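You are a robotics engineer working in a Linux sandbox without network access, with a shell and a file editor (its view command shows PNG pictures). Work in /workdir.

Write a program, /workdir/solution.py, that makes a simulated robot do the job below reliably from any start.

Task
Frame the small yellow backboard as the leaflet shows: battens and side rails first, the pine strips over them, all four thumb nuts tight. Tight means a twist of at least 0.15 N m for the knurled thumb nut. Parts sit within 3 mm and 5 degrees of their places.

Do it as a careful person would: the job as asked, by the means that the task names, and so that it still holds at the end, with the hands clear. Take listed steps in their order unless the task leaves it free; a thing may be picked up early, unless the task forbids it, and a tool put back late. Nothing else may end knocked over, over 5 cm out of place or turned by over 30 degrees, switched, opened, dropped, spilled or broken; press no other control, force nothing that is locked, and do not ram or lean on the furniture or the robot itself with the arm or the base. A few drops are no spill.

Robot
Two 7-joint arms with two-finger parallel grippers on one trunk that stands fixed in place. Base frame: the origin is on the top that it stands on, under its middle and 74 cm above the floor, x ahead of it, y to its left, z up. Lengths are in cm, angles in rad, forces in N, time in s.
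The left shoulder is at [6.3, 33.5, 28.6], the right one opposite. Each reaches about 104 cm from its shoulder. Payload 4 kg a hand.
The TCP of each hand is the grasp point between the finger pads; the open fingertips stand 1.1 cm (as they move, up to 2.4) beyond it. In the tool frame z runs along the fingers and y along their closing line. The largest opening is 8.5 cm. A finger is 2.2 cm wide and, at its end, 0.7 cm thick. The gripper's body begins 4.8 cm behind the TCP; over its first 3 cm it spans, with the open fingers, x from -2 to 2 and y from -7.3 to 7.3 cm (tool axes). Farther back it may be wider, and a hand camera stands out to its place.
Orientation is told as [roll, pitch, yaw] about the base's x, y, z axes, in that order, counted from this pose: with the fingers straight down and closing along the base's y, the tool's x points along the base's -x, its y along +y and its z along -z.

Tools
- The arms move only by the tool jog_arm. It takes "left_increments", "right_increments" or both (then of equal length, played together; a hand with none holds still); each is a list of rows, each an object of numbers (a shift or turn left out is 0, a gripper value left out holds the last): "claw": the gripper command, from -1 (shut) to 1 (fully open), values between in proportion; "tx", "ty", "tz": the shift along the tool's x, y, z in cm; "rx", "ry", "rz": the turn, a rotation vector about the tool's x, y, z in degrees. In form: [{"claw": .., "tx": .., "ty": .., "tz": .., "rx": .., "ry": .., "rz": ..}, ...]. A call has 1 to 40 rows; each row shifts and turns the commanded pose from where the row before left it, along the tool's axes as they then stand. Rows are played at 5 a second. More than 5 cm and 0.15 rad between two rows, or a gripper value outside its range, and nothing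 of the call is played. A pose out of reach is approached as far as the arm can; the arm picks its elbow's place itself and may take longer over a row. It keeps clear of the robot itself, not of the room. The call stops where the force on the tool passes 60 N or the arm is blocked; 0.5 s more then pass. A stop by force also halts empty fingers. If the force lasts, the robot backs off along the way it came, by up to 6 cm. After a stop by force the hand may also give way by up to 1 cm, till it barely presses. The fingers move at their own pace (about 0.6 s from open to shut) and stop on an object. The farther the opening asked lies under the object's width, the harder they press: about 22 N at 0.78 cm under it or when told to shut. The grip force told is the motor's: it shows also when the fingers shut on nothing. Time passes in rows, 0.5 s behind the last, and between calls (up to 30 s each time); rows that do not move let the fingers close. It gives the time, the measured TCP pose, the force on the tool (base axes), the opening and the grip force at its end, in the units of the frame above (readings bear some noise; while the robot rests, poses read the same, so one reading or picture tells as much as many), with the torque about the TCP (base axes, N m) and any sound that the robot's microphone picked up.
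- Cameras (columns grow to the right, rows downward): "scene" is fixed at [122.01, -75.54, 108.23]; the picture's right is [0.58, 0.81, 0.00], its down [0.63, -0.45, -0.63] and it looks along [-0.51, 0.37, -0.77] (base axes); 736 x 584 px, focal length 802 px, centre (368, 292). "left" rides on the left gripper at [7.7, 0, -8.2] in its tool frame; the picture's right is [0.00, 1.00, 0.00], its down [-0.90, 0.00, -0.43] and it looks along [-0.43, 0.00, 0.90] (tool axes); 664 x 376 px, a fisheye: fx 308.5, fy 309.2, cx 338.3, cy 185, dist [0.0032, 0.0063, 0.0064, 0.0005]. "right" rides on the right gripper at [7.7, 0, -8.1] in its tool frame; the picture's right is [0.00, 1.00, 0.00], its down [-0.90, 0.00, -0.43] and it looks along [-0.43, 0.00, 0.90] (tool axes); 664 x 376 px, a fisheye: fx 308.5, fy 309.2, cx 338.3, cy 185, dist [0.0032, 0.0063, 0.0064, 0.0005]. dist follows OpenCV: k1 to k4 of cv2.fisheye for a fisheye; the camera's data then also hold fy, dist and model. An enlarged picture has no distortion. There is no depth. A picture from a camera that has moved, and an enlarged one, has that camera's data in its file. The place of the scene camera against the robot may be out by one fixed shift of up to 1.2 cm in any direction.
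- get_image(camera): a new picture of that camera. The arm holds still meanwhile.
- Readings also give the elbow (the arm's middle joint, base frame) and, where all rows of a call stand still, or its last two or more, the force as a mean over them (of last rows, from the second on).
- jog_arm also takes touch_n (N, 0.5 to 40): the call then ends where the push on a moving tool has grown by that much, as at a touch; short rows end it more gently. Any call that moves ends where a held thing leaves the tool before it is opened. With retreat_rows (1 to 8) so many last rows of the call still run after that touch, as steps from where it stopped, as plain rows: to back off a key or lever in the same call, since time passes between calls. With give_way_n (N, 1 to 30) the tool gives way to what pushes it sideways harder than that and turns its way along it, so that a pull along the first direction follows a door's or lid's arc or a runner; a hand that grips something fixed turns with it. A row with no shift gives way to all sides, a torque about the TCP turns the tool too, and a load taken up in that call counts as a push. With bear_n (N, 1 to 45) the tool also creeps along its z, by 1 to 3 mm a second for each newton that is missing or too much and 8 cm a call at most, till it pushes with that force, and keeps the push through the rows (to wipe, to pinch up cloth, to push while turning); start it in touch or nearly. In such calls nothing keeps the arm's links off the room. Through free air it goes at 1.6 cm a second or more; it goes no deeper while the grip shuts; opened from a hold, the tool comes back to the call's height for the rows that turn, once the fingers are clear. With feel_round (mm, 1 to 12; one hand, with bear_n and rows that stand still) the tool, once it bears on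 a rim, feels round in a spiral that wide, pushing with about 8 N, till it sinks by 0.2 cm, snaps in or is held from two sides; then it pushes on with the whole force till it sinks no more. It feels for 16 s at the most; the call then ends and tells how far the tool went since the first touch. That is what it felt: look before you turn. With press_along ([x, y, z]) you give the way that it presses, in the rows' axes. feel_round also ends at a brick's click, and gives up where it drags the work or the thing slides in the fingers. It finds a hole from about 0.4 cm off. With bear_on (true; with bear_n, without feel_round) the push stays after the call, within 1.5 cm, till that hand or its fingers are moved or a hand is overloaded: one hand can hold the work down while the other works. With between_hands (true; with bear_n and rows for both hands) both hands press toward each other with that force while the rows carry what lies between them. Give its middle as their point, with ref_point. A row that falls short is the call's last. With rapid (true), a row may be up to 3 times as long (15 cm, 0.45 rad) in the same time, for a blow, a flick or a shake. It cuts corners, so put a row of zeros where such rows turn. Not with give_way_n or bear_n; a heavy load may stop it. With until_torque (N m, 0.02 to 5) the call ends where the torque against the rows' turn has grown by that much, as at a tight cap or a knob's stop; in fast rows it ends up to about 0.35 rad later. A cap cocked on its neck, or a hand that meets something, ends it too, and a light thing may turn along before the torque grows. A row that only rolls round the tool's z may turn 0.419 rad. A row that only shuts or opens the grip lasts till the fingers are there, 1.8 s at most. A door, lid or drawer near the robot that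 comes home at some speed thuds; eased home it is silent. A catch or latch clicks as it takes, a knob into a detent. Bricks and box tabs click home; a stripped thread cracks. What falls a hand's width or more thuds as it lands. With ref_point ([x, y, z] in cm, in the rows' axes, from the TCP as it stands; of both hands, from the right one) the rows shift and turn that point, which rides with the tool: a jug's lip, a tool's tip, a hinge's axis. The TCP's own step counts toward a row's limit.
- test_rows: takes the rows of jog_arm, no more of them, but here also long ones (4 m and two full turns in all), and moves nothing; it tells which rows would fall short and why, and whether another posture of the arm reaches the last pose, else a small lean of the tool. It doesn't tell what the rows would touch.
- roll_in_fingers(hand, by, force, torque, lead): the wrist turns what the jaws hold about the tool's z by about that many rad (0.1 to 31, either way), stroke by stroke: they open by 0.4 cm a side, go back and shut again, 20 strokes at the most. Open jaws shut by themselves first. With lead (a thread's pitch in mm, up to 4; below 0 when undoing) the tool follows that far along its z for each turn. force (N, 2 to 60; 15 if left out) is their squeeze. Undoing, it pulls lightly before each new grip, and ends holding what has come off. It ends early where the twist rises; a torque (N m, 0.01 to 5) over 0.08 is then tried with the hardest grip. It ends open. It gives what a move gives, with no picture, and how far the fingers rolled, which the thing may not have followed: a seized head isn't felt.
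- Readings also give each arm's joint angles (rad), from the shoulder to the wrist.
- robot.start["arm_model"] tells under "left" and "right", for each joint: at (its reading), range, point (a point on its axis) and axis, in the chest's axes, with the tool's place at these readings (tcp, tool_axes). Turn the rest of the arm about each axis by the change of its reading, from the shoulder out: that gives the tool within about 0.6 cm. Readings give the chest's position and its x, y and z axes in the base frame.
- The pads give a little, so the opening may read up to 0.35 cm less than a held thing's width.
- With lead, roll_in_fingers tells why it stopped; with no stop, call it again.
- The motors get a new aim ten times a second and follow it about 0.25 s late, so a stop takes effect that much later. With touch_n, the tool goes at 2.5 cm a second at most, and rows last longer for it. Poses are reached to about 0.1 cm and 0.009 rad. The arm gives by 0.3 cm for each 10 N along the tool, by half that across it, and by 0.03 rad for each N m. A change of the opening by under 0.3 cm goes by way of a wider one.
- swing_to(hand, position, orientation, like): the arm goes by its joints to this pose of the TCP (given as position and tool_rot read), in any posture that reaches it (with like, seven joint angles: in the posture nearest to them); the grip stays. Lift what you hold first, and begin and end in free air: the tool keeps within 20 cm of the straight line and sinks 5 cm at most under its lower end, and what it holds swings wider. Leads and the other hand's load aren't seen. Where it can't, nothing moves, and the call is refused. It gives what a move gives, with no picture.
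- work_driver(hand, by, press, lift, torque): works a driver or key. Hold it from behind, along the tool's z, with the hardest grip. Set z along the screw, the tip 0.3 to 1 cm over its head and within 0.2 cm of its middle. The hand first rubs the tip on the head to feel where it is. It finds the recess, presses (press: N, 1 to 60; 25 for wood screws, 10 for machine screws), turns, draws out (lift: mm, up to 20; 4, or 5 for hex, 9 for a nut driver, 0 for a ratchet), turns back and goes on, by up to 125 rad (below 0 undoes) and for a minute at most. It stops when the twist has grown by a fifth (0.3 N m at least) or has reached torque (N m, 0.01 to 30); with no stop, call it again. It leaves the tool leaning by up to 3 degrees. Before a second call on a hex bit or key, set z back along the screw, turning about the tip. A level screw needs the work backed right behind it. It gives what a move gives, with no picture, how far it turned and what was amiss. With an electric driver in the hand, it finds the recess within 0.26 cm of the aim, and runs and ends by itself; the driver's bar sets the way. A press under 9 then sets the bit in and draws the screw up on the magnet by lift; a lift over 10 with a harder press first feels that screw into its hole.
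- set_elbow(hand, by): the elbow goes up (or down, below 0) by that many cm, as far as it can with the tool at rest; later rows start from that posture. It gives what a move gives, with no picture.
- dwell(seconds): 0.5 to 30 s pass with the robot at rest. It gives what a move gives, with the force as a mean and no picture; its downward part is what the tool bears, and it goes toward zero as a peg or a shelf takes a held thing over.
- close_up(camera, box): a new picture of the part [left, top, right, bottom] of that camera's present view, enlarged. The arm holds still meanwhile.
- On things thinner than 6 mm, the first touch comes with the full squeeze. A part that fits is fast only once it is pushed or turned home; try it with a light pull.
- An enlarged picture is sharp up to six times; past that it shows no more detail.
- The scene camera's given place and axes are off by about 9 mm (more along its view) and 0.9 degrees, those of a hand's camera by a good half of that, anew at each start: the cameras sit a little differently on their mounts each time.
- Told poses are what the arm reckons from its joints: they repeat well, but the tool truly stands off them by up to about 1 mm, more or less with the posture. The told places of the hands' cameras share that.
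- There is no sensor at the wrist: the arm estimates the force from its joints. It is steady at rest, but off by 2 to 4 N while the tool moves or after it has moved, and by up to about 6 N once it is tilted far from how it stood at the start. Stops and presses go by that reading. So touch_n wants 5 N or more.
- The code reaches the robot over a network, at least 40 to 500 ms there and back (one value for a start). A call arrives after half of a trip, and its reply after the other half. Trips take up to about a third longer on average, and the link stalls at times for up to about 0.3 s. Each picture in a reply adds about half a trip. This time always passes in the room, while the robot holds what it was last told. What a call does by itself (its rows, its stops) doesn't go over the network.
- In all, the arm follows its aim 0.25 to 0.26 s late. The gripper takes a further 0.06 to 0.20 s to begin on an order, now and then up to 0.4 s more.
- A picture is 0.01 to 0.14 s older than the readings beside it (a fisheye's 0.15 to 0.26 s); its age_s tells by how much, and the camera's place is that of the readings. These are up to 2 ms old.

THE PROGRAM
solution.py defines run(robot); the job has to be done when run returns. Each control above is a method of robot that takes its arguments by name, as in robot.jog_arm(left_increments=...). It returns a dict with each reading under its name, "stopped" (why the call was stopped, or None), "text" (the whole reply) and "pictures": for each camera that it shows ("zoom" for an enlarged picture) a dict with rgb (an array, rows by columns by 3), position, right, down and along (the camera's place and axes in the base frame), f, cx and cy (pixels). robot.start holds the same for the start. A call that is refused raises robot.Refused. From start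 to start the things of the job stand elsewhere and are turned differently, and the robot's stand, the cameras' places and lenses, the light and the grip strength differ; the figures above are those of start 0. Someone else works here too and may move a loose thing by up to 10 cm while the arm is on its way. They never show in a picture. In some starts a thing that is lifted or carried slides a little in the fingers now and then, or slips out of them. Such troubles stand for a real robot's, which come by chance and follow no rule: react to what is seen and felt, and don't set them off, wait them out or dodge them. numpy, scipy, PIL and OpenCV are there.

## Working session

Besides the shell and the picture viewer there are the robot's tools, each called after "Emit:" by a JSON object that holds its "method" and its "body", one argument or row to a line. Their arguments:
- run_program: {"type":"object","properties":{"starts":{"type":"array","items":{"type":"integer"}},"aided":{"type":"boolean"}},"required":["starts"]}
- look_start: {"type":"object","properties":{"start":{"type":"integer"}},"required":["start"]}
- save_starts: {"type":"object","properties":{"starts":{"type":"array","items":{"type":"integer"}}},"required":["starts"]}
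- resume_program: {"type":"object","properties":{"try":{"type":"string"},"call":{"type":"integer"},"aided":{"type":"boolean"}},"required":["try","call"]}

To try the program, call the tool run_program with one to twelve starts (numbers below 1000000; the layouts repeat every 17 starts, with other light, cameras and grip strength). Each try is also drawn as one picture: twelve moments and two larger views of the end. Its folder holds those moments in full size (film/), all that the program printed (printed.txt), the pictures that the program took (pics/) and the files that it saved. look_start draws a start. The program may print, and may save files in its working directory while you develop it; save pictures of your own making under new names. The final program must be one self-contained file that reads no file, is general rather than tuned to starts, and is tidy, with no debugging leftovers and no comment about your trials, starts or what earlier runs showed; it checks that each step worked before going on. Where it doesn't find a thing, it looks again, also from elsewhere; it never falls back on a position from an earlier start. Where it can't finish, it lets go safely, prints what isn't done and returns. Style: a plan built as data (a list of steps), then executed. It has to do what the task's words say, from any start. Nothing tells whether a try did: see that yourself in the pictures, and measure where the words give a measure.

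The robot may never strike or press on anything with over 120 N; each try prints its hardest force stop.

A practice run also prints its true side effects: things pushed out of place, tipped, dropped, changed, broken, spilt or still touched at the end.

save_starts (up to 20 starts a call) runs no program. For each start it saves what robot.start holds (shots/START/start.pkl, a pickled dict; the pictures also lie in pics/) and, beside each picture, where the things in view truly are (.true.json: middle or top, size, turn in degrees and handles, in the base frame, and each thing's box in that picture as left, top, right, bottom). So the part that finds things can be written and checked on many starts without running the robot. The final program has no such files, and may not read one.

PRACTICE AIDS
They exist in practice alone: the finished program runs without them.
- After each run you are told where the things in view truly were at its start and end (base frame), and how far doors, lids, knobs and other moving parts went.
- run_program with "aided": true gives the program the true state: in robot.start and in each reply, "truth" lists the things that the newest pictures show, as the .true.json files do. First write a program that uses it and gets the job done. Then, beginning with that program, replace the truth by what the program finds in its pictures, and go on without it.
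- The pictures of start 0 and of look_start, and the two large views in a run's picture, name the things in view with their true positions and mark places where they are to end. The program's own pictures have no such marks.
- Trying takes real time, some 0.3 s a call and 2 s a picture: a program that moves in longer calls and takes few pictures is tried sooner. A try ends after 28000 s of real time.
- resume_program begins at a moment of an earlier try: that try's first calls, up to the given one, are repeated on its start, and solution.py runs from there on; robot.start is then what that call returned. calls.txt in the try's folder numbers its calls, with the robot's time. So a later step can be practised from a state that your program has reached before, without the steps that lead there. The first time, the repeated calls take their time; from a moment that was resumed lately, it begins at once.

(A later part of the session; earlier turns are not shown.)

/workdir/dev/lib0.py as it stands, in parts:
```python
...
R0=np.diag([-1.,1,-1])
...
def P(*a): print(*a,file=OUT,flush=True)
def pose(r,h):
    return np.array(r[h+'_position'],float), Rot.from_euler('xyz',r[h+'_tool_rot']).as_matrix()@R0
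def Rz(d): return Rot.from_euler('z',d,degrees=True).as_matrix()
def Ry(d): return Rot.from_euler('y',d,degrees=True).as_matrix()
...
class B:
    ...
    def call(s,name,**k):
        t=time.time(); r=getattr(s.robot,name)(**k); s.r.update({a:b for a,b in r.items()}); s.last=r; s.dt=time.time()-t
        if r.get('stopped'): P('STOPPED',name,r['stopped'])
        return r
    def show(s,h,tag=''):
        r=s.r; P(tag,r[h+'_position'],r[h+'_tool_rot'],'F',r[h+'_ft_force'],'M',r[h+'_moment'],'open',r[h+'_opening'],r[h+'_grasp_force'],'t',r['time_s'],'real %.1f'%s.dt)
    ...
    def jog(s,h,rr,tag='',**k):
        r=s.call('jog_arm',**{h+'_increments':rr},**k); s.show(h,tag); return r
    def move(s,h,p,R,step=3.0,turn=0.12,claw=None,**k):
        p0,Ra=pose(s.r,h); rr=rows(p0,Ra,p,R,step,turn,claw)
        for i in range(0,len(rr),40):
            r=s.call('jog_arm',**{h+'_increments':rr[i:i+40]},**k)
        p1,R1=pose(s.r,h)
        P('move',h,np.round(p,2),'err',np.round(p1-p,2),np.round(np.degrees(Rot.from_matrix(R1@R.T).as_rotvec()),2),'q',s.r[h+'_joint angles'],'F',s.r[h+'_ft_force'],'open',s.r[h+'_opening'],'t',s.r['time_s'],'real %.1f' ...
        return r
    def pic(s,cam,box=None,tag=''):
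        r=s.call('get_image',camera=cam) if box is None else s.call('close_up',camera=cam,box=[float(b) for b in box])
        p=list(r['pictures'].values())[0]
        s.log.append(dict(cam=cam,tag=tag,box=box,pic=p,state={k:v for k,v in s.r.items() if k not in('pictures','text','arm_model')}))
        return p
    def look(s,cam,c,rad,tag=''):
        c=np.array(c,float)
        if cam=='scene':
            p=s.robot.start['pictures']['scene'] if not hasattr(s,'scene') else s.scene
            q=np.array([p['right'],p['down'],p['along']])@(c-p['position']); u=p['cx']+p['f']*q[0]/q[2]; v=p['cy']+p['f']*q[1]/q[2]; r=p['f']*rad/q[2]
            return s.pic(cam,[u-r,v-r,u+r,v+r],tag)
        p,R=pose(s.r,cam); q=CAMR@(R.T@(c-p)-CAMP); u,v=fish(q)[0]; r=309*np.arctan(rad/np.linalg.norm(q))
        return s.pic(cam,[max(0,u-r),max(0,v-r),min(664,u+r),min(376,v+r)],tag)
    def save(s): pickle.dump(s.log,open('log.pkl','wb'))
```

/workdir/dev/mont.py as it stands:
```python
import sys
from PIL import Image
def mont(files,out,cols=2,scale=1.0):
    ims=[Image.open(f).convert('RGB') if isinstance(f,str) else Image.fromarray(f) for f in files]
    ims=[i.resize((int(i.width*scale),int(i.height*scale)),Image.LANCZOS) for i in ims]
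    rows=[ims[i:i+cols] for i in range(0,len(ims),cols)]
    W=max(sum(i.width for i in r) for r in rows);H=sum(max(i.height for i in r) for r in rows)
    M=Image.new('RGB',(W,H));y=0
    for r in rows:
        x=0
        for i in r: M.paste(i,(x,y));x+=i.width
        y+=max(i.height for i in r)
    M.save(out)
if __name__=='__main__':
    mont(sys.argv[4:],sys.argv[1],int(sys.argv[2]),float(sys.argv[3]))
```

View /workdir/dev/m0.png

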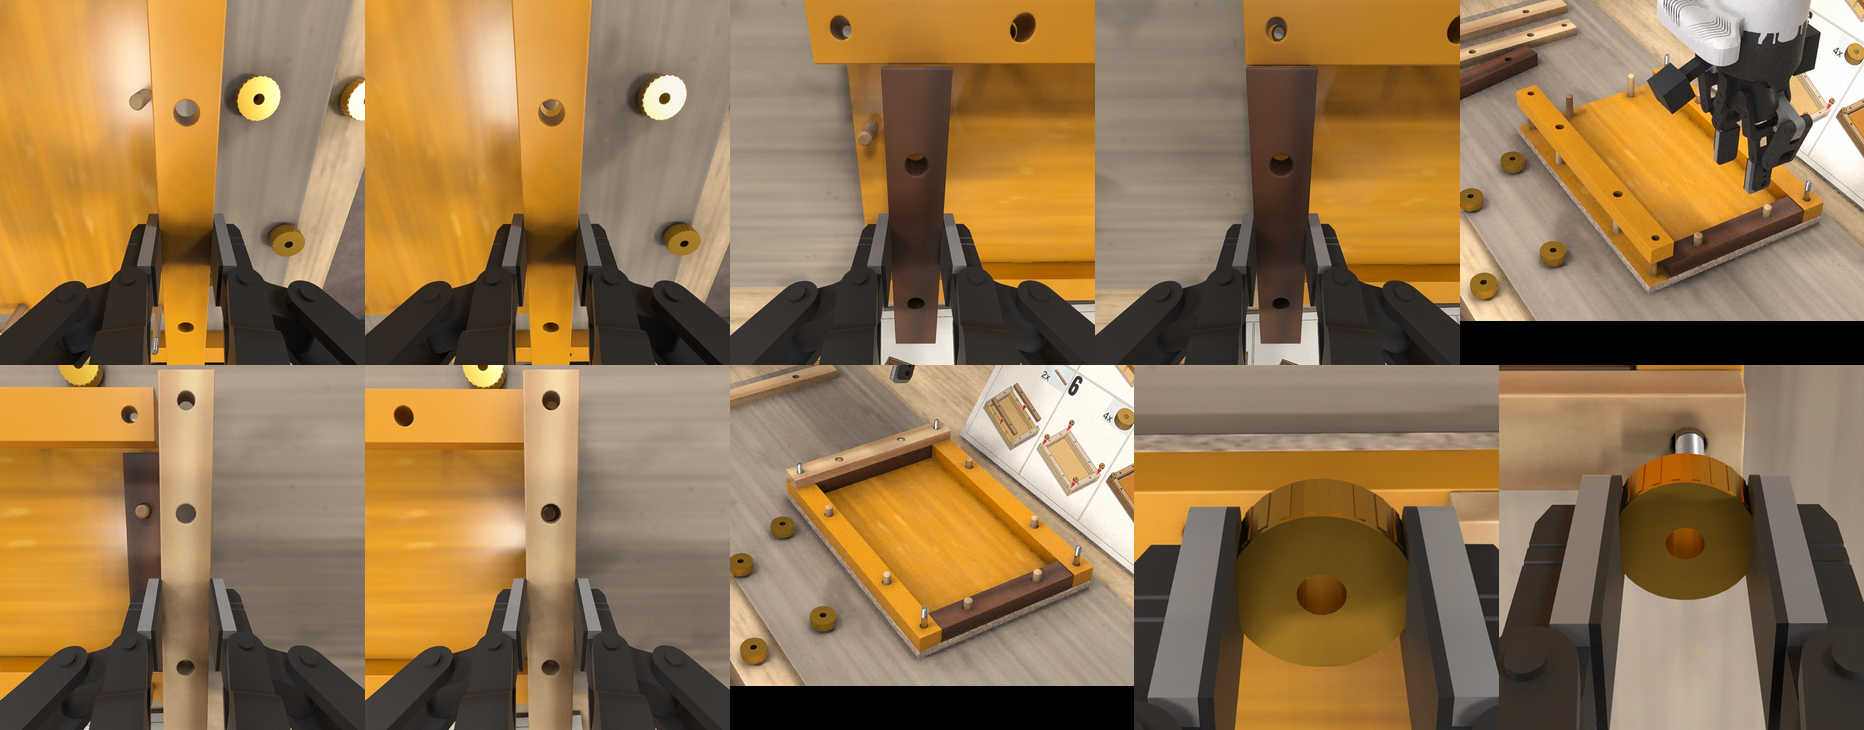

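```bash
cd /workdir; python3 - <<'EOF'
for f in('dev/lib0.py','solution.py'):
    s=open(f).read().replace("p=s.robot.start['pictures']['scene'] if not hasattr(s,'scene') else s.scene","s.scene=getattr(s,'scene',None) or s.robot.start['pictures'].get('scene') or s.robot.get_image(camera='scene')['pictures']['scene']; p=s.scene")
    open(f,'w').write(s)
EOF
```

```text
(no output)
```

Emit:
{"method": "resume_program", "body": {
  "try": "runs/006_start1",
  "call": 100
}}

```text
start 1: the program ran to its end; ended at 406 s after 19 calls; force stops 0; side effects: none; picture: runs/008_start1/film.png
truly, at the start (base frame, cm): small yellow backboard middle [52.0, -12.5, 3.4], turned 0.0 degrees; yellow frame batten middle [33.0, -17.0, 1.8], turned 90.0 degrees; yellow frame batten middle [71.0, -17.0, 1.8], turned 90.0 degrees; brown side rail middle [27.3, -22.1, 1.8], turned -79.0 degrees; brown side rail middle [76.5, -17.0, 1.8], turned 90.0 degrees; short pine cover strip middle [22.0, -17.0, 1.5], turned 90.0 degrees; short pine cover strip middle [82.0, -17.0, 1.5], turned 90.0 degrees; long pine cover strip middle [16.5, -17.0, 1.5], turned 90.0 degrees; long pine cover strip middle [87.5, -17.0, 1.5], turned 90.0 degrees; knurled thumb nut middle [43.4, -25.6, 1.5], turned 73.0 degrees; knurled thumb nut middle [46.8, -31.9, 1.5], turned -175.0 degrees; knurled thumb nut middle [57.6, -35.3, 0.6], turned 59.0 degrees; knurled thumb nut middle [57.8, -28.1, 1.5], turned 79.0 degrees; picture frame leaflet middle [57.0, 12.2, 13.3], turned 3.0 degrees; frame work board middle [52.0, -17.0, 0.5], turned 0.0 degrees
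truly, at the end (base frame, cm): small yellow backboard middle [52.1, -12.4, 3.4], turned 0.0 degrees; yellow frame batten middle [52.1, -3.6, 2.7], turned 180.0 degrees; yellow frame batten middle [52.0, -21.2, 2.7], turned 180.0 degrees; brown side rail middle [39.3, -12.3, 2.7], turned -90.0 degrees; brown side rail middle [64.9, -12.5, 2.7], turned 90.0 degrees; short pine cover strip middle [39.2, -12.3, 4.2], turned 90.0 degrees; short pine cover strip middle [82.0, -17.0, 1.5], turned 90.0 degrees; long pine cover strip middle [16.5, -17.0, 1.5], turned 90.0 degrees; long pine cover strip middle [87.5, -17.0, 1.5], turned 90.0 degrees; knurled thumb nut middle [39.2, -21.1, 5.4], turned 124.0 degrees; knurled thumb nut middle [46.8, -31.9, 1.5], turned -175.0 degrees; knurled thumb nut middle [57.6, -35.3, 0.6], turned 59.0 degrees; knurled thumb nut middle [57.8, -28.1, 1.5], turned 79.0 degrees; frame work board middle [52.0, -17.0, 0.5], turned 0.0 degrees; picture frame leaflet middle [57.0, 12.2, 13.3], turned 3.0 degrees
```

```bash
cd /workdir; d=$(ls -d runs/* | tail -1); cat $d/out.txt | cut -c1-600; rm dev/m0.png; python3 dev/mont.py dev/m0.png 5 0.45 $(ls $d/pics/*zoom.png | tail -8)
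```

```text
 [39.28, -21.33, 9.54] [0.0, -0.003, -3.136] F [0.5, 0.8, -0.8] M [-0.15, -0.04, -0.02] open 2.3 25.2 t 162.4 real 1.5
STOPPED jog_arm stopped in row 14 (right hand): the force on the tool changed by as much as was asked; the commanded pose now lies on the row's line, as far along as the tool got
down [39.25, -21.33, 8.42] [0.0, -0.003, -3.136] F [0.6, 0.2, 0.4] M [-0.1, -0.07, 0.09] open 2.3 24.6 t 166.0 real 6.7
   | right joints allow a turn about the tool's z of: [4.014, -4.538] | stopped in row 14 (right hand): the force on the tool changed by as much as was asked; the commanded pose now lies on the row's line, as far along as the tool got
bear [39.27, -21.31, 8.09] [-0.002, -0.003, -3.136] F [-1.2, -0.2, 6.0] M [-0.04, 0.06, -0.02] open 2.3 24.9 t 168.2 real 7.6
   | right joints allow a turn about the tool's z of: [3.84, -4.538]
roll [39.27, -21.25, 8.02] [0.004, -0.005, 0.295] F [1.1, 0.6, -0.3] M [0.02, 0.19, -0.01] open 3.56 0.0 t 190.3 real 61.9
   | fingers rolled: 6.004 | strokes: 3
[1.004, 0.628, 0.953, 2.161, -0.791, 0.747, -2.365] {'stopped': None, 'time_s': 190.3, 'fingers rolled': 6.004, 'strokes': 3, 'pictures': {}}
roll [39.28, -21.31, 7.75] [0.004, -0.004, -0.408] F [1.0, 0.5, 0.0] M [-0.02, 0.15, 0.04] open 3.53 0.0 t 261.0 real 180.6
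   | fingers rolled: 16.406 | strokes: 6
[1.063, 0.688, 1.059, 2.164, -0.876, 0.806, -2.981] {'stopped': None, 'time_s': 261.0, 'fingers rolled': 16.406, 'strokes': 6, 'pictures': {}}
STOPPED roll_in_fingers the twist at the wrist rose to the torque asked for
roll [39.25, -21.2, 7.52] [-0.007, 0.002, 0.356] F [0.1, 0.9, 0.5] M [-0.02, -0.15, 0.03] open 3.56 0.0 t 339.0 real 196.4
   | fingers rolled: 15.272 | strokes: 7 | stopped: the twist at the wrist rose to the torque asked for
[0.953, 0.609, 0.857, 2.155, -0.726, 0.696, -2.382] {'stopped': 'the twist at the wrist rose to the torque asked for', 'time_s': 339.0, 'fingers rolled': 15.272, 'strokes': 7, 'pictures': {}}
STOPPED roll_in_fingers the twist at the wrist rose to the torque asked for
roll [39.27, -21.2, 7.51] [-0.005, 0.002, 0.213] F [1.1, 0.5, 0.4] M [0.01, 0.13, 0.0] open 3.56 0.1 t 350.2 real 29.6
   | fingers rolled: 0.035 | strokes: 2 | stopped: the twist at the wrist rose to the torque asked for
[0.974, 0.625, 0.894, 2.155, -0.756, 0.717, -2.494] {'stopped': 'the twist at the wrist rose to the torque asked for', 'time_s': 350.2, 'fingers rolled': 0.035, 'strokes': 2, 'pictures': {}}
STOPPED roll_in_fingers the twist at the wrist rose to the torque asked for
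roll [39.22, -21.21, 7.51] [0.005, 0.002, 2.553] F [0.1, 0.8, 0.7] M [-0.14, -0.09, 0.07] open 3.56 0.1 t 372.9 real 44.9
   | fingers rolled: 0.716 | strokes: 3 | stopped: the twist at the wrist rose to the torque asked for
[0.517, 0.49, 0.236, 2.14, -0.211, 0.534, -0.714] {'stopped': 'the twist at the wrist rose to the torque asked for', 'time_s': 372.9, 'fingers rolled': 0.716, 'strokes': 3, 'pictures': {}}
STOPPED roll_in_fingers the twist at the wrist rose to the torque asked for
roll [39.24, -21.18, 7.49] [0.003, 0.0, 2.536] F [0.1, -0.1, 0.4] M [0.1, -0.05, -0.01] open 3.56 0.0 t 405.7 real 66.9
   | fingers rolled: 3.002 | strokes: 5 | stopped: the twist at the wrist rose to the torque asked for
[0.517, 0.492, 0.236, 2.14, -0.215, 0.534, -0.726] {'stopped': 'the twist at the wrist rose to the torque asked for', 'time_s': 405.7, 'fingers rolled': 3.002, 'strokes': 5, 'pictures': {}}
```

View /workdir/dev/m0.png

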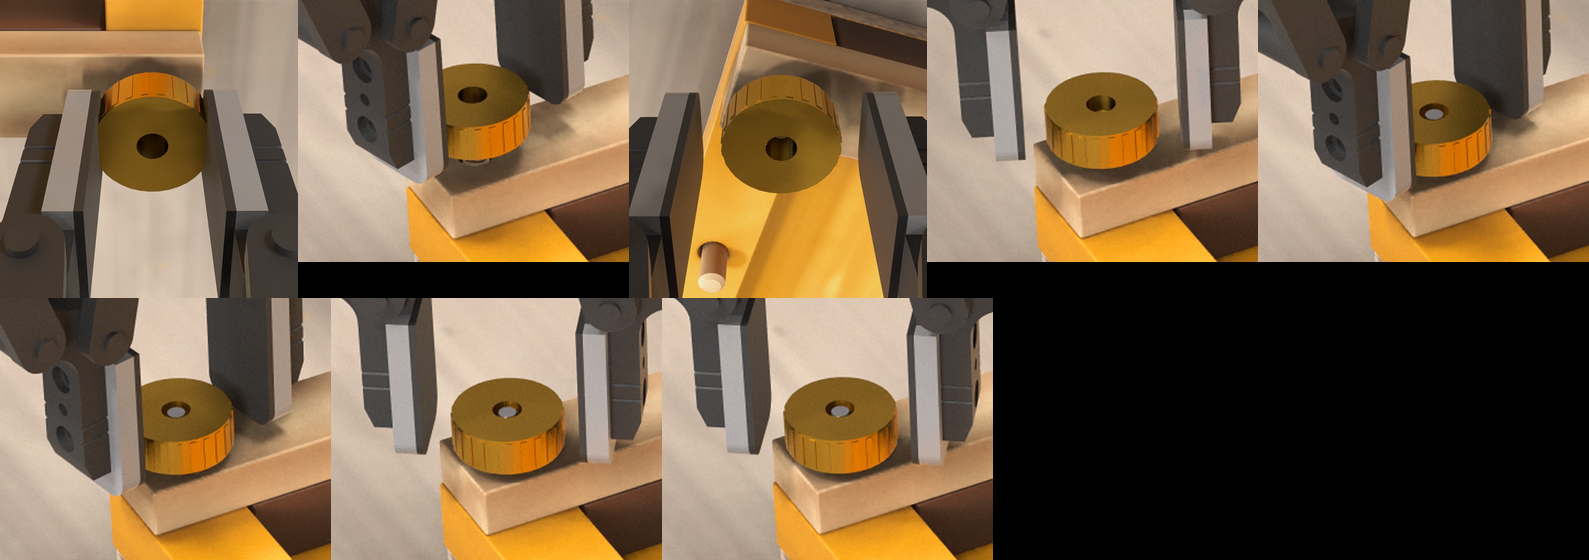

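```bash
cd /workdir
grep -o "t [0-9.]* real [0-9.]*" runs/006_start1/out.txt | awk 'NR>1{d=$2-p; if(NR%12==0){printf "%s: %.2f  ", $2, R/S; R=0;S=0}; R+=$4;S+=d}{p=$2}'; echo
cat dev/lib0.py > solution.py; cat >> solution.py <<'EOF'
def run(robot):
    b=B(robot); h='right'; P('wall',time.time())
    p,R=pose(b.r,'left'); q,S=pose(b.r,h)
    b.call('jog_arm',left_increments=[dict(tz=-(40-p[2])/5)]*5,right_increments=[dict(tz=-(38-q[2])/5)]*5)
    b.move('left',[32,14,42],R0,step=4)
    b.call('swing_to',hand=h,position=[52,-26,30],orientation=[0,0,float(np.pi/2)],like=[0.15,0.45,0,1.4,0,1.3,-1.7]); b.show(h,'swing'); P(b.r['right_joint angles'])
    def view(c,yaw,lean,box):
        R=Rz(yaw)@Ry(lean)@R0
        b.move(h,np.array(c)-R@CAMP,R,step=4,turn=.14); b.jog(h,[{}]); b.pic(h,box)
    mid=[338-135,0,338+135,260]
    view([52,-25,36],90,0,mid)
    view([38,-20,44],170,0,mid)
    view([61,-19,40],190,10,mid)
    view([84,-19,43],190,25,mid)
    view([52,-12,36],270,0,mid)
    for i in range(3):
        b.look('scene',[18+35*i,-18,1],22)
    b.jog(h,[dict(rz=24)]*8,'fast'); P(b.r['right_joint angles'])
    b.jog(h,[dict(rz=-24)]*8,'fast'); P(b.r['right_joint angles'])
    b.save(); P('wall',time.time())
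EOF
```

```text
24.1: 1.12  45.1: 1.58  68.5: 1.27  88.2: 1.31  110.0: 1.58  130.0: 1.40  147.7: 1.86  
```

Emit:
{"method": "run_program", "body": {
  "starts": [2,11,15]
}}

```text
start 2: the program crashed; ended at 29 s after 21 calls; force stops 0; side effects: none; picture: runs/009_start2/film.png
truly, at the start (base frame, cm): small yellow backboard middle [52.0, -12.5, 3.4], turned 0.0 degrees; yellow frame batten middle [33.0, -17.0, 1.8], turned 90.0 degrees; yellow frame batten middle [71.0, -17.0, 1.8], turned 90.0 degrees; brown side rail middle [27.5, -17.0, 1.8], turned 90.0 degrees; brown side rail middle [76.2, -18.5, 1.8], turned 95.0 degrees; short pine cover strip middle [22.0, -17.0, 1.5], turned 90.0 degrees; short pine cover strip middle [82.0, -17.0, 1.5], turned 90.0 degrees; long pine cover strip middle [10.4, -15.2, 1.2], turned -89.0 degrees; long pine cover strip middle [92.4, -14.3, 1.4], turned -74.0 degrees; knurled thumb nut middle [39.1, -35.7, 0.6], turned 124.0 degrees; knurled thumb nut middle [32.4, -35.2, 0.6], turned -121.0 degrees; knurled thumb nut middle [67.3, -35.7, 0.6], turned 120.0 degrees; knurled thumb nut middle [61.3, -30.5, 1.5], turned 83.0 degrees; picture frame leaflet middle [58.5, 14.6, 13.3], turned 5.0 degrees; frame work board middle [52.0, -17.0, 0.5], turned 0.0 degrees
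truly, at the end (base frame, cm): small yellow backboard middle [52.0, -12.5, 3.4], turned 0.0 degrees; yellow frame batten middle [33.0, -17.0, 1.8], turned 90.0 degrees; yellow frame batten middle [71.0, -17.0, 1.8], turned 90.0 degrees; brown side rail middle [27.5, -17.0, 1.8], turned 90.0 degrees; brown side rail middle [76.2, -18.5, 1.8], turned 95.0 degrees; short pine cover strip middle [22.0, -17.0, 1.5], turned 90.0 degrees; short pine cover strip middle [82.0, -17.0, 1.5], turned 90.0 degrees; long pine cover strip middle [10.4, -15.2, 1.2], turned -89.0 degrees; long pine cover strip middle [92.4, -14.3, 1.4], turned -74.0 degrees; knurled thumb nut middle [39.1, -35.7, 0.6], turned 124.0 degrees; knurled thumb nut middle [32.4, -35.2, 0.6], turned -121.0 degrees; knurled thumb nut middle [67.3, -35.7, 0.6], turned 120.0 degrees; knurled thumb nut middle [61.3, -30.5, 1.5], turned 83.0 degrees; frame work board middle [52.0, -17.0, 0.5], turned 0.0 degrees; picture frame leaflet middle [58.5, 14.6, 13.3], turned 5.0 degrees
Traceback (most recent call last):
  File "solution.py", line 74, in run
    b.look('scene',[18+35*i,-18,1],22)
    ~~~~~~^^^^^^^^^^^^^^^^^^^^^^^^^^^^
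  File "solution.py", line 54, in look
    return s.pic(cam,[u-r,v-r,u+r,v+r],tag)
           ~~~~~^^^^^^^^^^^^^^^^^^^^^^^^^^^
  File "solution.py", line 45, in pic
    r=s.call('get_image',camera=cam) if box is None else s.call('close_up',camera=cam,box=[float(b) for b in box])
                                                         ~~~~~~^^^^^^^^^^^^^^^^^^^^^^^^^^^^^^^^^^^^^^^^^^^^^^^^^^^
  File "solution.py", line 28, in call
    t=time.time(); r=getattr(s.robot,name)(**k); s.r.update({a:b for a,b in r.items()}); s.last=r; s.dt=time.time()-t
                     ~~~~~~~~~~~~~~~~~~~~~^^^^^
Refused: 765.4270774660749 is not a number from 0 to 736

start 11: the program crashed; ended at 34 s after 21 calls; force stops 0; side effects: none; picture: runs/009_start11/film.png
truly, at the start (base frame, cm): small yellow backboard middle [52.1, -14.8, 3.4], turned -179.0 degrees; yellow frame batten middle [33.0, -17.0, 1.8], turned 90.0 degrees; yellow frame batten middle [71.0, -17.0, 1.8], turned 90.0 degrees; brown side rail middle [27.5, -17.0, 1.8], turned 90.0 degrees; brown side rail middle [76.5, -17.0, 1.8], turned 90.0 degrees; short pine cover strip middle [22.0, -17.0, 1.5], turned 90.0 degrees; short pine cover strip middle [85.6, -21.6, 1.5], turned 93.0 degrees; long pine cover strip middle [16.5, -17.0, 1.5], turned 90.0 degrees; long pine cover strip middle [90.5, -16.1, 1.5], turned -89.0 degrees; knurled thumb nut middle [11.3, -18.0, 1.1], turned 180.0 degrees; knurled thumb nut middle [46.9, -35.8, 0.6], turned 70.0 degrees; knurled thumb nut middle [56.6, -36.2, 0.6], turned 90.0 degrees; knurled thumb nut middle [63.7, -31.4, 1.5], turned -3.0 degrees; picture frame leaflet middle [50.5, 16.3, 13.3], turned -2.0 degrees; frame work board middle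 [52.0, -17.0, 0.5], turned 0.0 degrees
truly, at the end (base frame, cm): small yellow backboard middle [52.1, -14.8, 3.4], turned -179.0 degrees; yellow frame batten middle [33.0, -17.0, 1.8], turned 90.0 degrees; yellow frame batten middle [71.0, -17.0, 1.8], turned 90.0 degrees; brown side rail middle [27.5, -17.0, 1.8], turned 90.0 degrees; brown side rail middle [76.5, -17.0, 1.8], turned 90.0 degrees; short pine cover strip middle [22.0, -17.0, 1.5], turned 90.0 degrees; short pine cover strip middle [85.6, -21.6, 1.5], turned 93.0 degrees; long pine cover strip middle [16.5, -17.0, 1.5], turned 90.0 degrees; long pine cover strip middle [90.5, -16.1, 1.5], turned -89.0 degrees; knurled thumb nut middle [11.3, -18.0, 1.1], turned 180.0 degrees; knurled thumb nut middle [46.9, -35.8, 0.6], turned 70.0 degrees; knurled thumb nut middle [56.6, -36.2, 0.6], turned 90.0 degrees; knurled thumb nut middle [63.7, -31.4, 1.5], turned -3.0 degrees; frame work board middle [52.0, -17.0, 0.5], turned 0.0 degrees; picture frame leaflet middle [50.5, 16.3, 13.3], turned -2.0 degrees
Traceback (most recent call last):
  File "solution.py", line 74, in run
    b.look('scene',[18+35*i,-18,1],22)
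    ~~~~~~^^^^^^^^^^^^^^^^^^^^^^^^^^^^
  File "solution.py", line 54, in look
    return s.pic(cam,[u-r,v-r,u+r,v+r],tag)
           ~~~~~^^^^^^^^^^^^^^^^^^^^^^^^^^^
  File "solution.py", line 45, in pic
    r=s.call('get_image',camera=cam) if box is None else s.call('close_up',camera=cam,box=[float(b) for b in box])
                                                         ~~~~~~^^^^^^^^^^^^^^^^^^^^^^^^^^^^^^^^^^^^^^^^^^^^^^^^^^^
  File "solution.py", line 28, in call
    t=time.time(); r=getattr(s.robot,name)(**k); s.r.update({a:b for a,b in r.items()}); s.last=r; s.dt=time.time()-t
                     ~~~~~~~~~~~~~~~~~~~~~^^^^^
Refused: 783.7339914730807 is not a number from 0 to 736

start 15: the program crashed; ended at 24 s after 21 calls; force stops 0; side effects: none; picture: runs/009_start15/film.png
truly, at the start (base frame, cm): small yellow backboard middle [52.9, -12.5, 3.4], turned 2.0 degrees; yellow frame batten middle [34.0, -17.6, 1.8], turned 92.0 degrees; yellow frame batten middle [72.0, -16.5, 1.8], turned 92.0 degrees; brown side rail middle [28.5, -17.7, 1.8], turned 92.0 degrees; brown side rail middle [77.5, -16.3, 1.8], turned 92.0 degrees; short pine cover strip middle [23.0, -17.9, 1.5], turned 92.0 degrees; short pine cover strip middle [95.9, -13.1, 1.1], turned -70.0 degrees; long pine cover strip middle [17.1, -22.8, 1.5], turned 90.0 degrees; long pine cover strip middle [87.7, -10.2, 1.5], turned 97.0 degrees; knurled thumb nut middle [46.3, -26.2, 1.5], turned 1.0 degrees; knurled thumb nut middle [39.6, -34.4, 0.8], turned 74.0 degrees; knurled thumb nut middle [54.3, -28.3, 1.5], turned 176.0 degrees; knurled thumb nut middle [62.8, -31.6, 1.5], turned -82.0 degrees; picture frame leaflet middle [60.8, 12.7, 13.3], turned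 0.0 degrees; frame work board middle [53.0, -17.0, 0.5], turned 2.0 degrees
truly, at the end (base frame, cm): small yellow backboard middle [52.9, -12.5, 3.4], turned 2.0 degrees; yellow frame batten middle [34.0, -17.6, 1.8], turned 92.0 degrees; yellow frame batten middle [72.0, -16.5, 1.8], turned 92.0 degrees; brown side rail middle [28.5, -17.7, 1.8], turned 92.0 degrees; brown side rail middle [77.5, -16.3, 1.8], turned 92.0 degrees; short pine cover strip middle [23.0, -17.9, 1.5], turned 92.0 degrees; short pine cover strip middle [95.9, -13.1, 1.1], turned -70.0 degrees; long pine cover strip middle [17.1, -22.8, 1.5], turned 90.0 degrees; long pine cover strip middle [87.7, -10.2, 1.5], turned 97.0 degrees; knurled thumb nut middle [46.3, -26.2, 1.5], turned 1.0 degrees; knurled thumb nut middle [39.6, -34.4, 0.8], turned 74.0 degrees; knurled thumb nut middle [54.3, -28.3, 1.5], turned 176.0 degrees; knurled thumb nut middle [62.8, -31.6, 1.5], turned -82.0 degrees; frame work board middle [53.0, -17.0, 0.5], turned 2.0 degrees; picture frame leaflet middle [60.8, 12.7, 13.3], turned 0.0 degrees
Traceback (most recent call last):
  File "solution.py", line 74, in run
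    b.look('scene',[18+35*i,-18,1],22)
    ~~~~~~^^^^^^^^^^^^^^^^^^^^^^^^^^^^
  File "solution.py", line 54, in look
    return s.pic(cam,[u-r,v-r,u+r,v+r],tag)
           ~~~~~^^^^^^^^^^^^^^^^^^^^^^^^^^^
  File "solution.py", line 45, in pic
    r=s.call('get_image',camera=cam) if box is None else s.call('close_up',camera=cam,box=[float(b) for b in box])
                                                         ~~~~~~^^^^^^^^^^^^^^^^^^^^^^^^^^^^^^^^^^^^^^^^^^^^^^^^^^^
  File "solution.py", line 28, in call
    t=time.time(); r=getattr(s.robot,name)(**k); s.r.update({a:b for a,b in r.items()}); s.last=r; s.dt=time.time()-t
                     ~~~~~~~~~~~~~~~~~~~~~^^^^^
Refused: 590.7813214214059 is not a number from 0 to 584
```

```bash
cd /workdir; for d in $(ls -d runs/* | tail -3); do grep -v "^ " $d/out.txt | cut -c1-170; done; rm dev/m0.png; python3 dev/mont.py dev/m0.png 5 0.55 $(for d in $(ls -d runs/* | tail -3 | head -2); do ls $d/pics/*zoom.png | head -5; done)
```

```text
wall 1798052139.9634588
move left [32 14 42] err [-0.05 -0.03  0.06] [-0.11 -0.    0.11] q [0.353, 0.03, -0.284, 1.468, 0.007, 1.646, 2.503] F [-1.0, -0.8, 1.5] open 8.53 t 3.4 real 1.5
swing [52.02, -25.99, 30.03] [0.002, 0.003, 1.573] F [-0.9, 0.1, -1.6] M [-0.18, -0.15, 0.06] open 8.53 0.1 t 16.3 real 9.9
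[0.155, 0.386, 0.009, 1.395, 0.0, 1.363, -1.717]
move right [ 52.  -17.3  27.8] err [ 0.02  0.08 -0.02] [ 0.11 -0.17  0.01] q [0.291, 0.447, -0.054, 1.377, 0.023, 1.316, -1.92] F [-0.8, 0.9, 0.2] open 8.53 t 17.5 real 1
move right [ 30.42 -18.66  35.8 ] err [-0.05  0.01 -0.03] [-0.2   0.21  0.11] q [0.23, -0.061, -0.274, 1.751, -0.016, 1.454, -0.675] F [-0.3, 0.3, -1.5] open 8.53 t 21.2 
move right [ 54.93 -20.07  30.59] err [-0.01  0.06  0.23] [ 0.05 -0.31  0.  ] q [0.124, 0.361, -0.208, 1.435, 0.105, 1.176, -0.169] F [-1.2, -1.3, -1.6] open 8.53 t 25.0 
move right [ 80.54 -19.61  32.31] err [ 0.03  0.01 -0.11] [-0.11  0.    0.18] q [0.133, 0.85, -0.154, 0.606, 0.136, 1.253, -0.044] F [-0.7, 0.9, -0.8] open 8.53 t 28.8 re
move right [ 52.  -19.7  27.8] err [-0.05  0.1   0.17] [0.11 0.11 0.1 ] q [-0.056, 0.487, -0.543, 1.382, 0.25, 1.342, 1.08] F [0.7, -1.8, -1.0] open 8.53 t 32.6 real 1.8
wall 1798052141.0152495
move left [32 14 42] err [-0.03  0.06 -0.15] [ 0.   -0.29  0.  ] q [0.086, 0.037, -0.564, 1.473, 0.021, 1.635, 2.494] F [-2.4, 0.1, -0.3] open 8.53 t 4.6 real 1.7
swing [51.99, -25.96, 30.0] [0.0, -0.003, 1.571] F [1.0, -1.6, -0.5] M [0.38, 0.02, 0.05] open 8.53 0.0 t 8.8 real 3.4
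[0.131, 0.386, -0.023, 1.4, 0.007, 1.356, -1.726]
move right [ 52.  -17.3  27.8] err [-0.04 -0.03 -0.06] [-0.29  0.12 -0.22] q [0.302, 0.45, -0.042, 1.372, 0.023, 1.325, -1.918] F [0.0, -0.9, 0.5] open 8.53 t 10.0 real 1
move right [ 30.42 -18.66  35.8 ] err [ 0.   -0.06 -0.07] [-0.28 -0.24  0.17] q [0.243, -0.066, -0.264, 1.758, -0.012, 1.445, -0.675] F [-0.2, -1.2, -0.2] open 8.53 t 13.
move right [ 54.93 -20.07  30.59] err [0.05 0.03 0.04] [-0.02  0.09  0.29] q [0.133, 0.367, -0.194, 1.429, 0.099, 1.183, -0.159] F [-0.9, -0.3, -0.5] open 8.53 t 16.2 rea
move right [ 80.54 -19.61  32.31] err [-0.03 -0.07 -0.  ] [0.2  0.35 0.12] q [0.133, 0.855, -0.143, 0.588, 0.122, 1.271, -0.04] F [-0.8, -2.3, -0.9] open 8.53 t 18.9 real
move right [ 52.  -19.7  27.8] err [0.   0.06 0.01] [-0.11 -0.17  0.1 ] q [-0.051, 0.485, -0.536, 1.389, 0.251, 1.333, 1.079] F [1.4, -0.6, 0.9] open 8.53 t 22.5 real 2.7
wall 1798052140.1536856
move left [32 14 42] err [ 0.   -0.04  0.02] [0. 0. 0.] q [0.422, 0.028, -0.211, 1.47, 0.005, 1.644, 2.508] F [1.3, 0.0, -0.1] open 8.52 t 4.9 real 2.2
swing [52.02, -26.0, 30.01] [0.0, -0.003, 1.571] F [-0.6, 1.2, 1.3] M [-0.25, -0.29, 0.09] open 8.52 0.0 t 8.6 real 3.3
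[0.145, 0.384, -0.002, 1.398, -0.003, 1.358, -1.716]
move right [ 52.  -17.3  27.8] err [ 0.   -0.03 -0.06] [-0.52 -0.    0.01] q [0.318, 0.449, -0.021, 1.374, 0.017, 1.323, -1.911] F [-1.1, 0.4, 0.8] open 8.52 t 10.2 real 
move right [ 30.42 -18.66  35.8 ] err [-0.11 -0.05  0.09] [-0.02 -0.11  0.11] q [0.264, -0.068, -0.241, 1.756, -0.016, 1.45, -0.674] F [1.1, 0.0, 0.6] open 8.52 t 14.5 re
move right [ 54.93 -20.07  30.59] err [ 0.07 -0.08 -0.11] [0.24 0.25 0.05] q [0.112, 0.37, -0.216, 1.433, 0.103, 1.178, -0.164] F [0.2, 0.1, 0.6] open 8.52 t 18.4 real 1.
move right [ 80.54 -19.61  32.31] err [ 0.02  0.06 -0.03] [0.1  0.33 0.02] q [0.131, 0.859, -0.161, 0.583, 0.14, 1.274, -0.047] F [0.6, 1.0, 2.2] open 8.52 t 22.1 real 2.
move right [ 52.  -19.7  27.8] err [ 0.02 -0.03 -0.06] [-0.17 -0.52 -0.13] q [-0.038, 0.476, -0.511, 1.396, 0.241, 1.323, 1.086] F [-0.4, -0.1, 0.0] open 8.52 t 26.6 real
```

View /workdir/dev/m0.png

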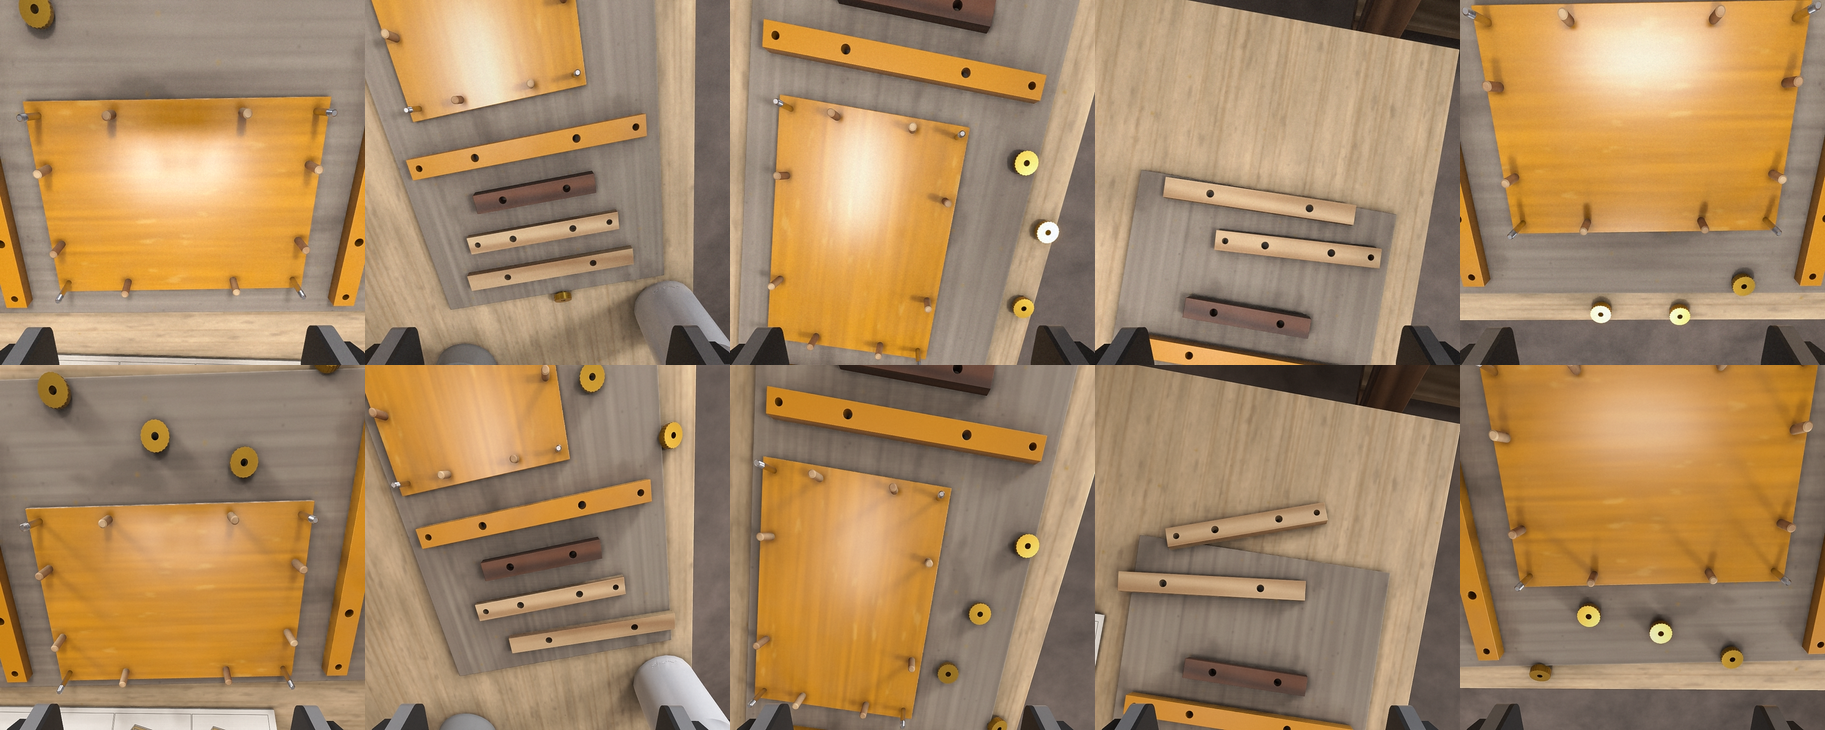

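```bash
cd /workdir
python3 - <<'EOF'
s=open('dev/lib0.py').read().replace("return s.pic(cam,[u-r,v-r,u+r,v+r],tag)","return s.pic(cam,[max(0,u-r),max(0,v-r),min(736,u+r),min(584,v+r)],tag)")
open('dev/lib0.py','w').write(s)
EOF
cat dev/lib0.py > solution.py; cat >> solution.py <<'EOF'
def run(robot):
    b=B(robot); h='right'; P('wall',time.time())
    p,R=pose(b.r,'left'); q,S=pose(b.r,h)
    b.call('jog_arm',left_increments=[dict(tz=-(40-p[2])/5)]*5,right_increments=[dict(tz=-(38-q[2])/5)]*5)
    b.move('left',[32,14,42],R0,step=4)
    b.call('swing_to',hand=h,position=[52,-26,30],orientation=[0,0,float(np.pi/2)],like=[0.15,0.45,0,1.4,0,1.3,-1.7]); b.show(h,'swing'); P(b.r['right_joint angles'])
    def view(c,yaw,lean,box):
        R=Rz(yaw)@Ry(lean)@R0
        b.move(h,np.array(c)-R@CAMP,R,step=4,turn=.14); b.jog(h,[{}]); b.pic(h,box)
    mid=[338-150,0,338+150,260]
    view([52,-28,38],90,0,mid)
    view([34,-20,45],180,0,mid)
    view([58,-21,43],180,10,mid)
    view([85,-19,43],190,22,mid)
    view([52,-10,38],270,0,mid)
    for i in range(3):
        b.look('scene',[20+33*i,-18,1],21)
    b.jog(h,[dict(rz=24)]*8,'fast'); P(b.r['right_joint angles'])
    b.jog(h,[dict(rz=-24)]*8,'fast'); P(b.r['right_joint angles'])
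    b.save(); P('wall',time.time())
EOF
```

```text
(no output)
```

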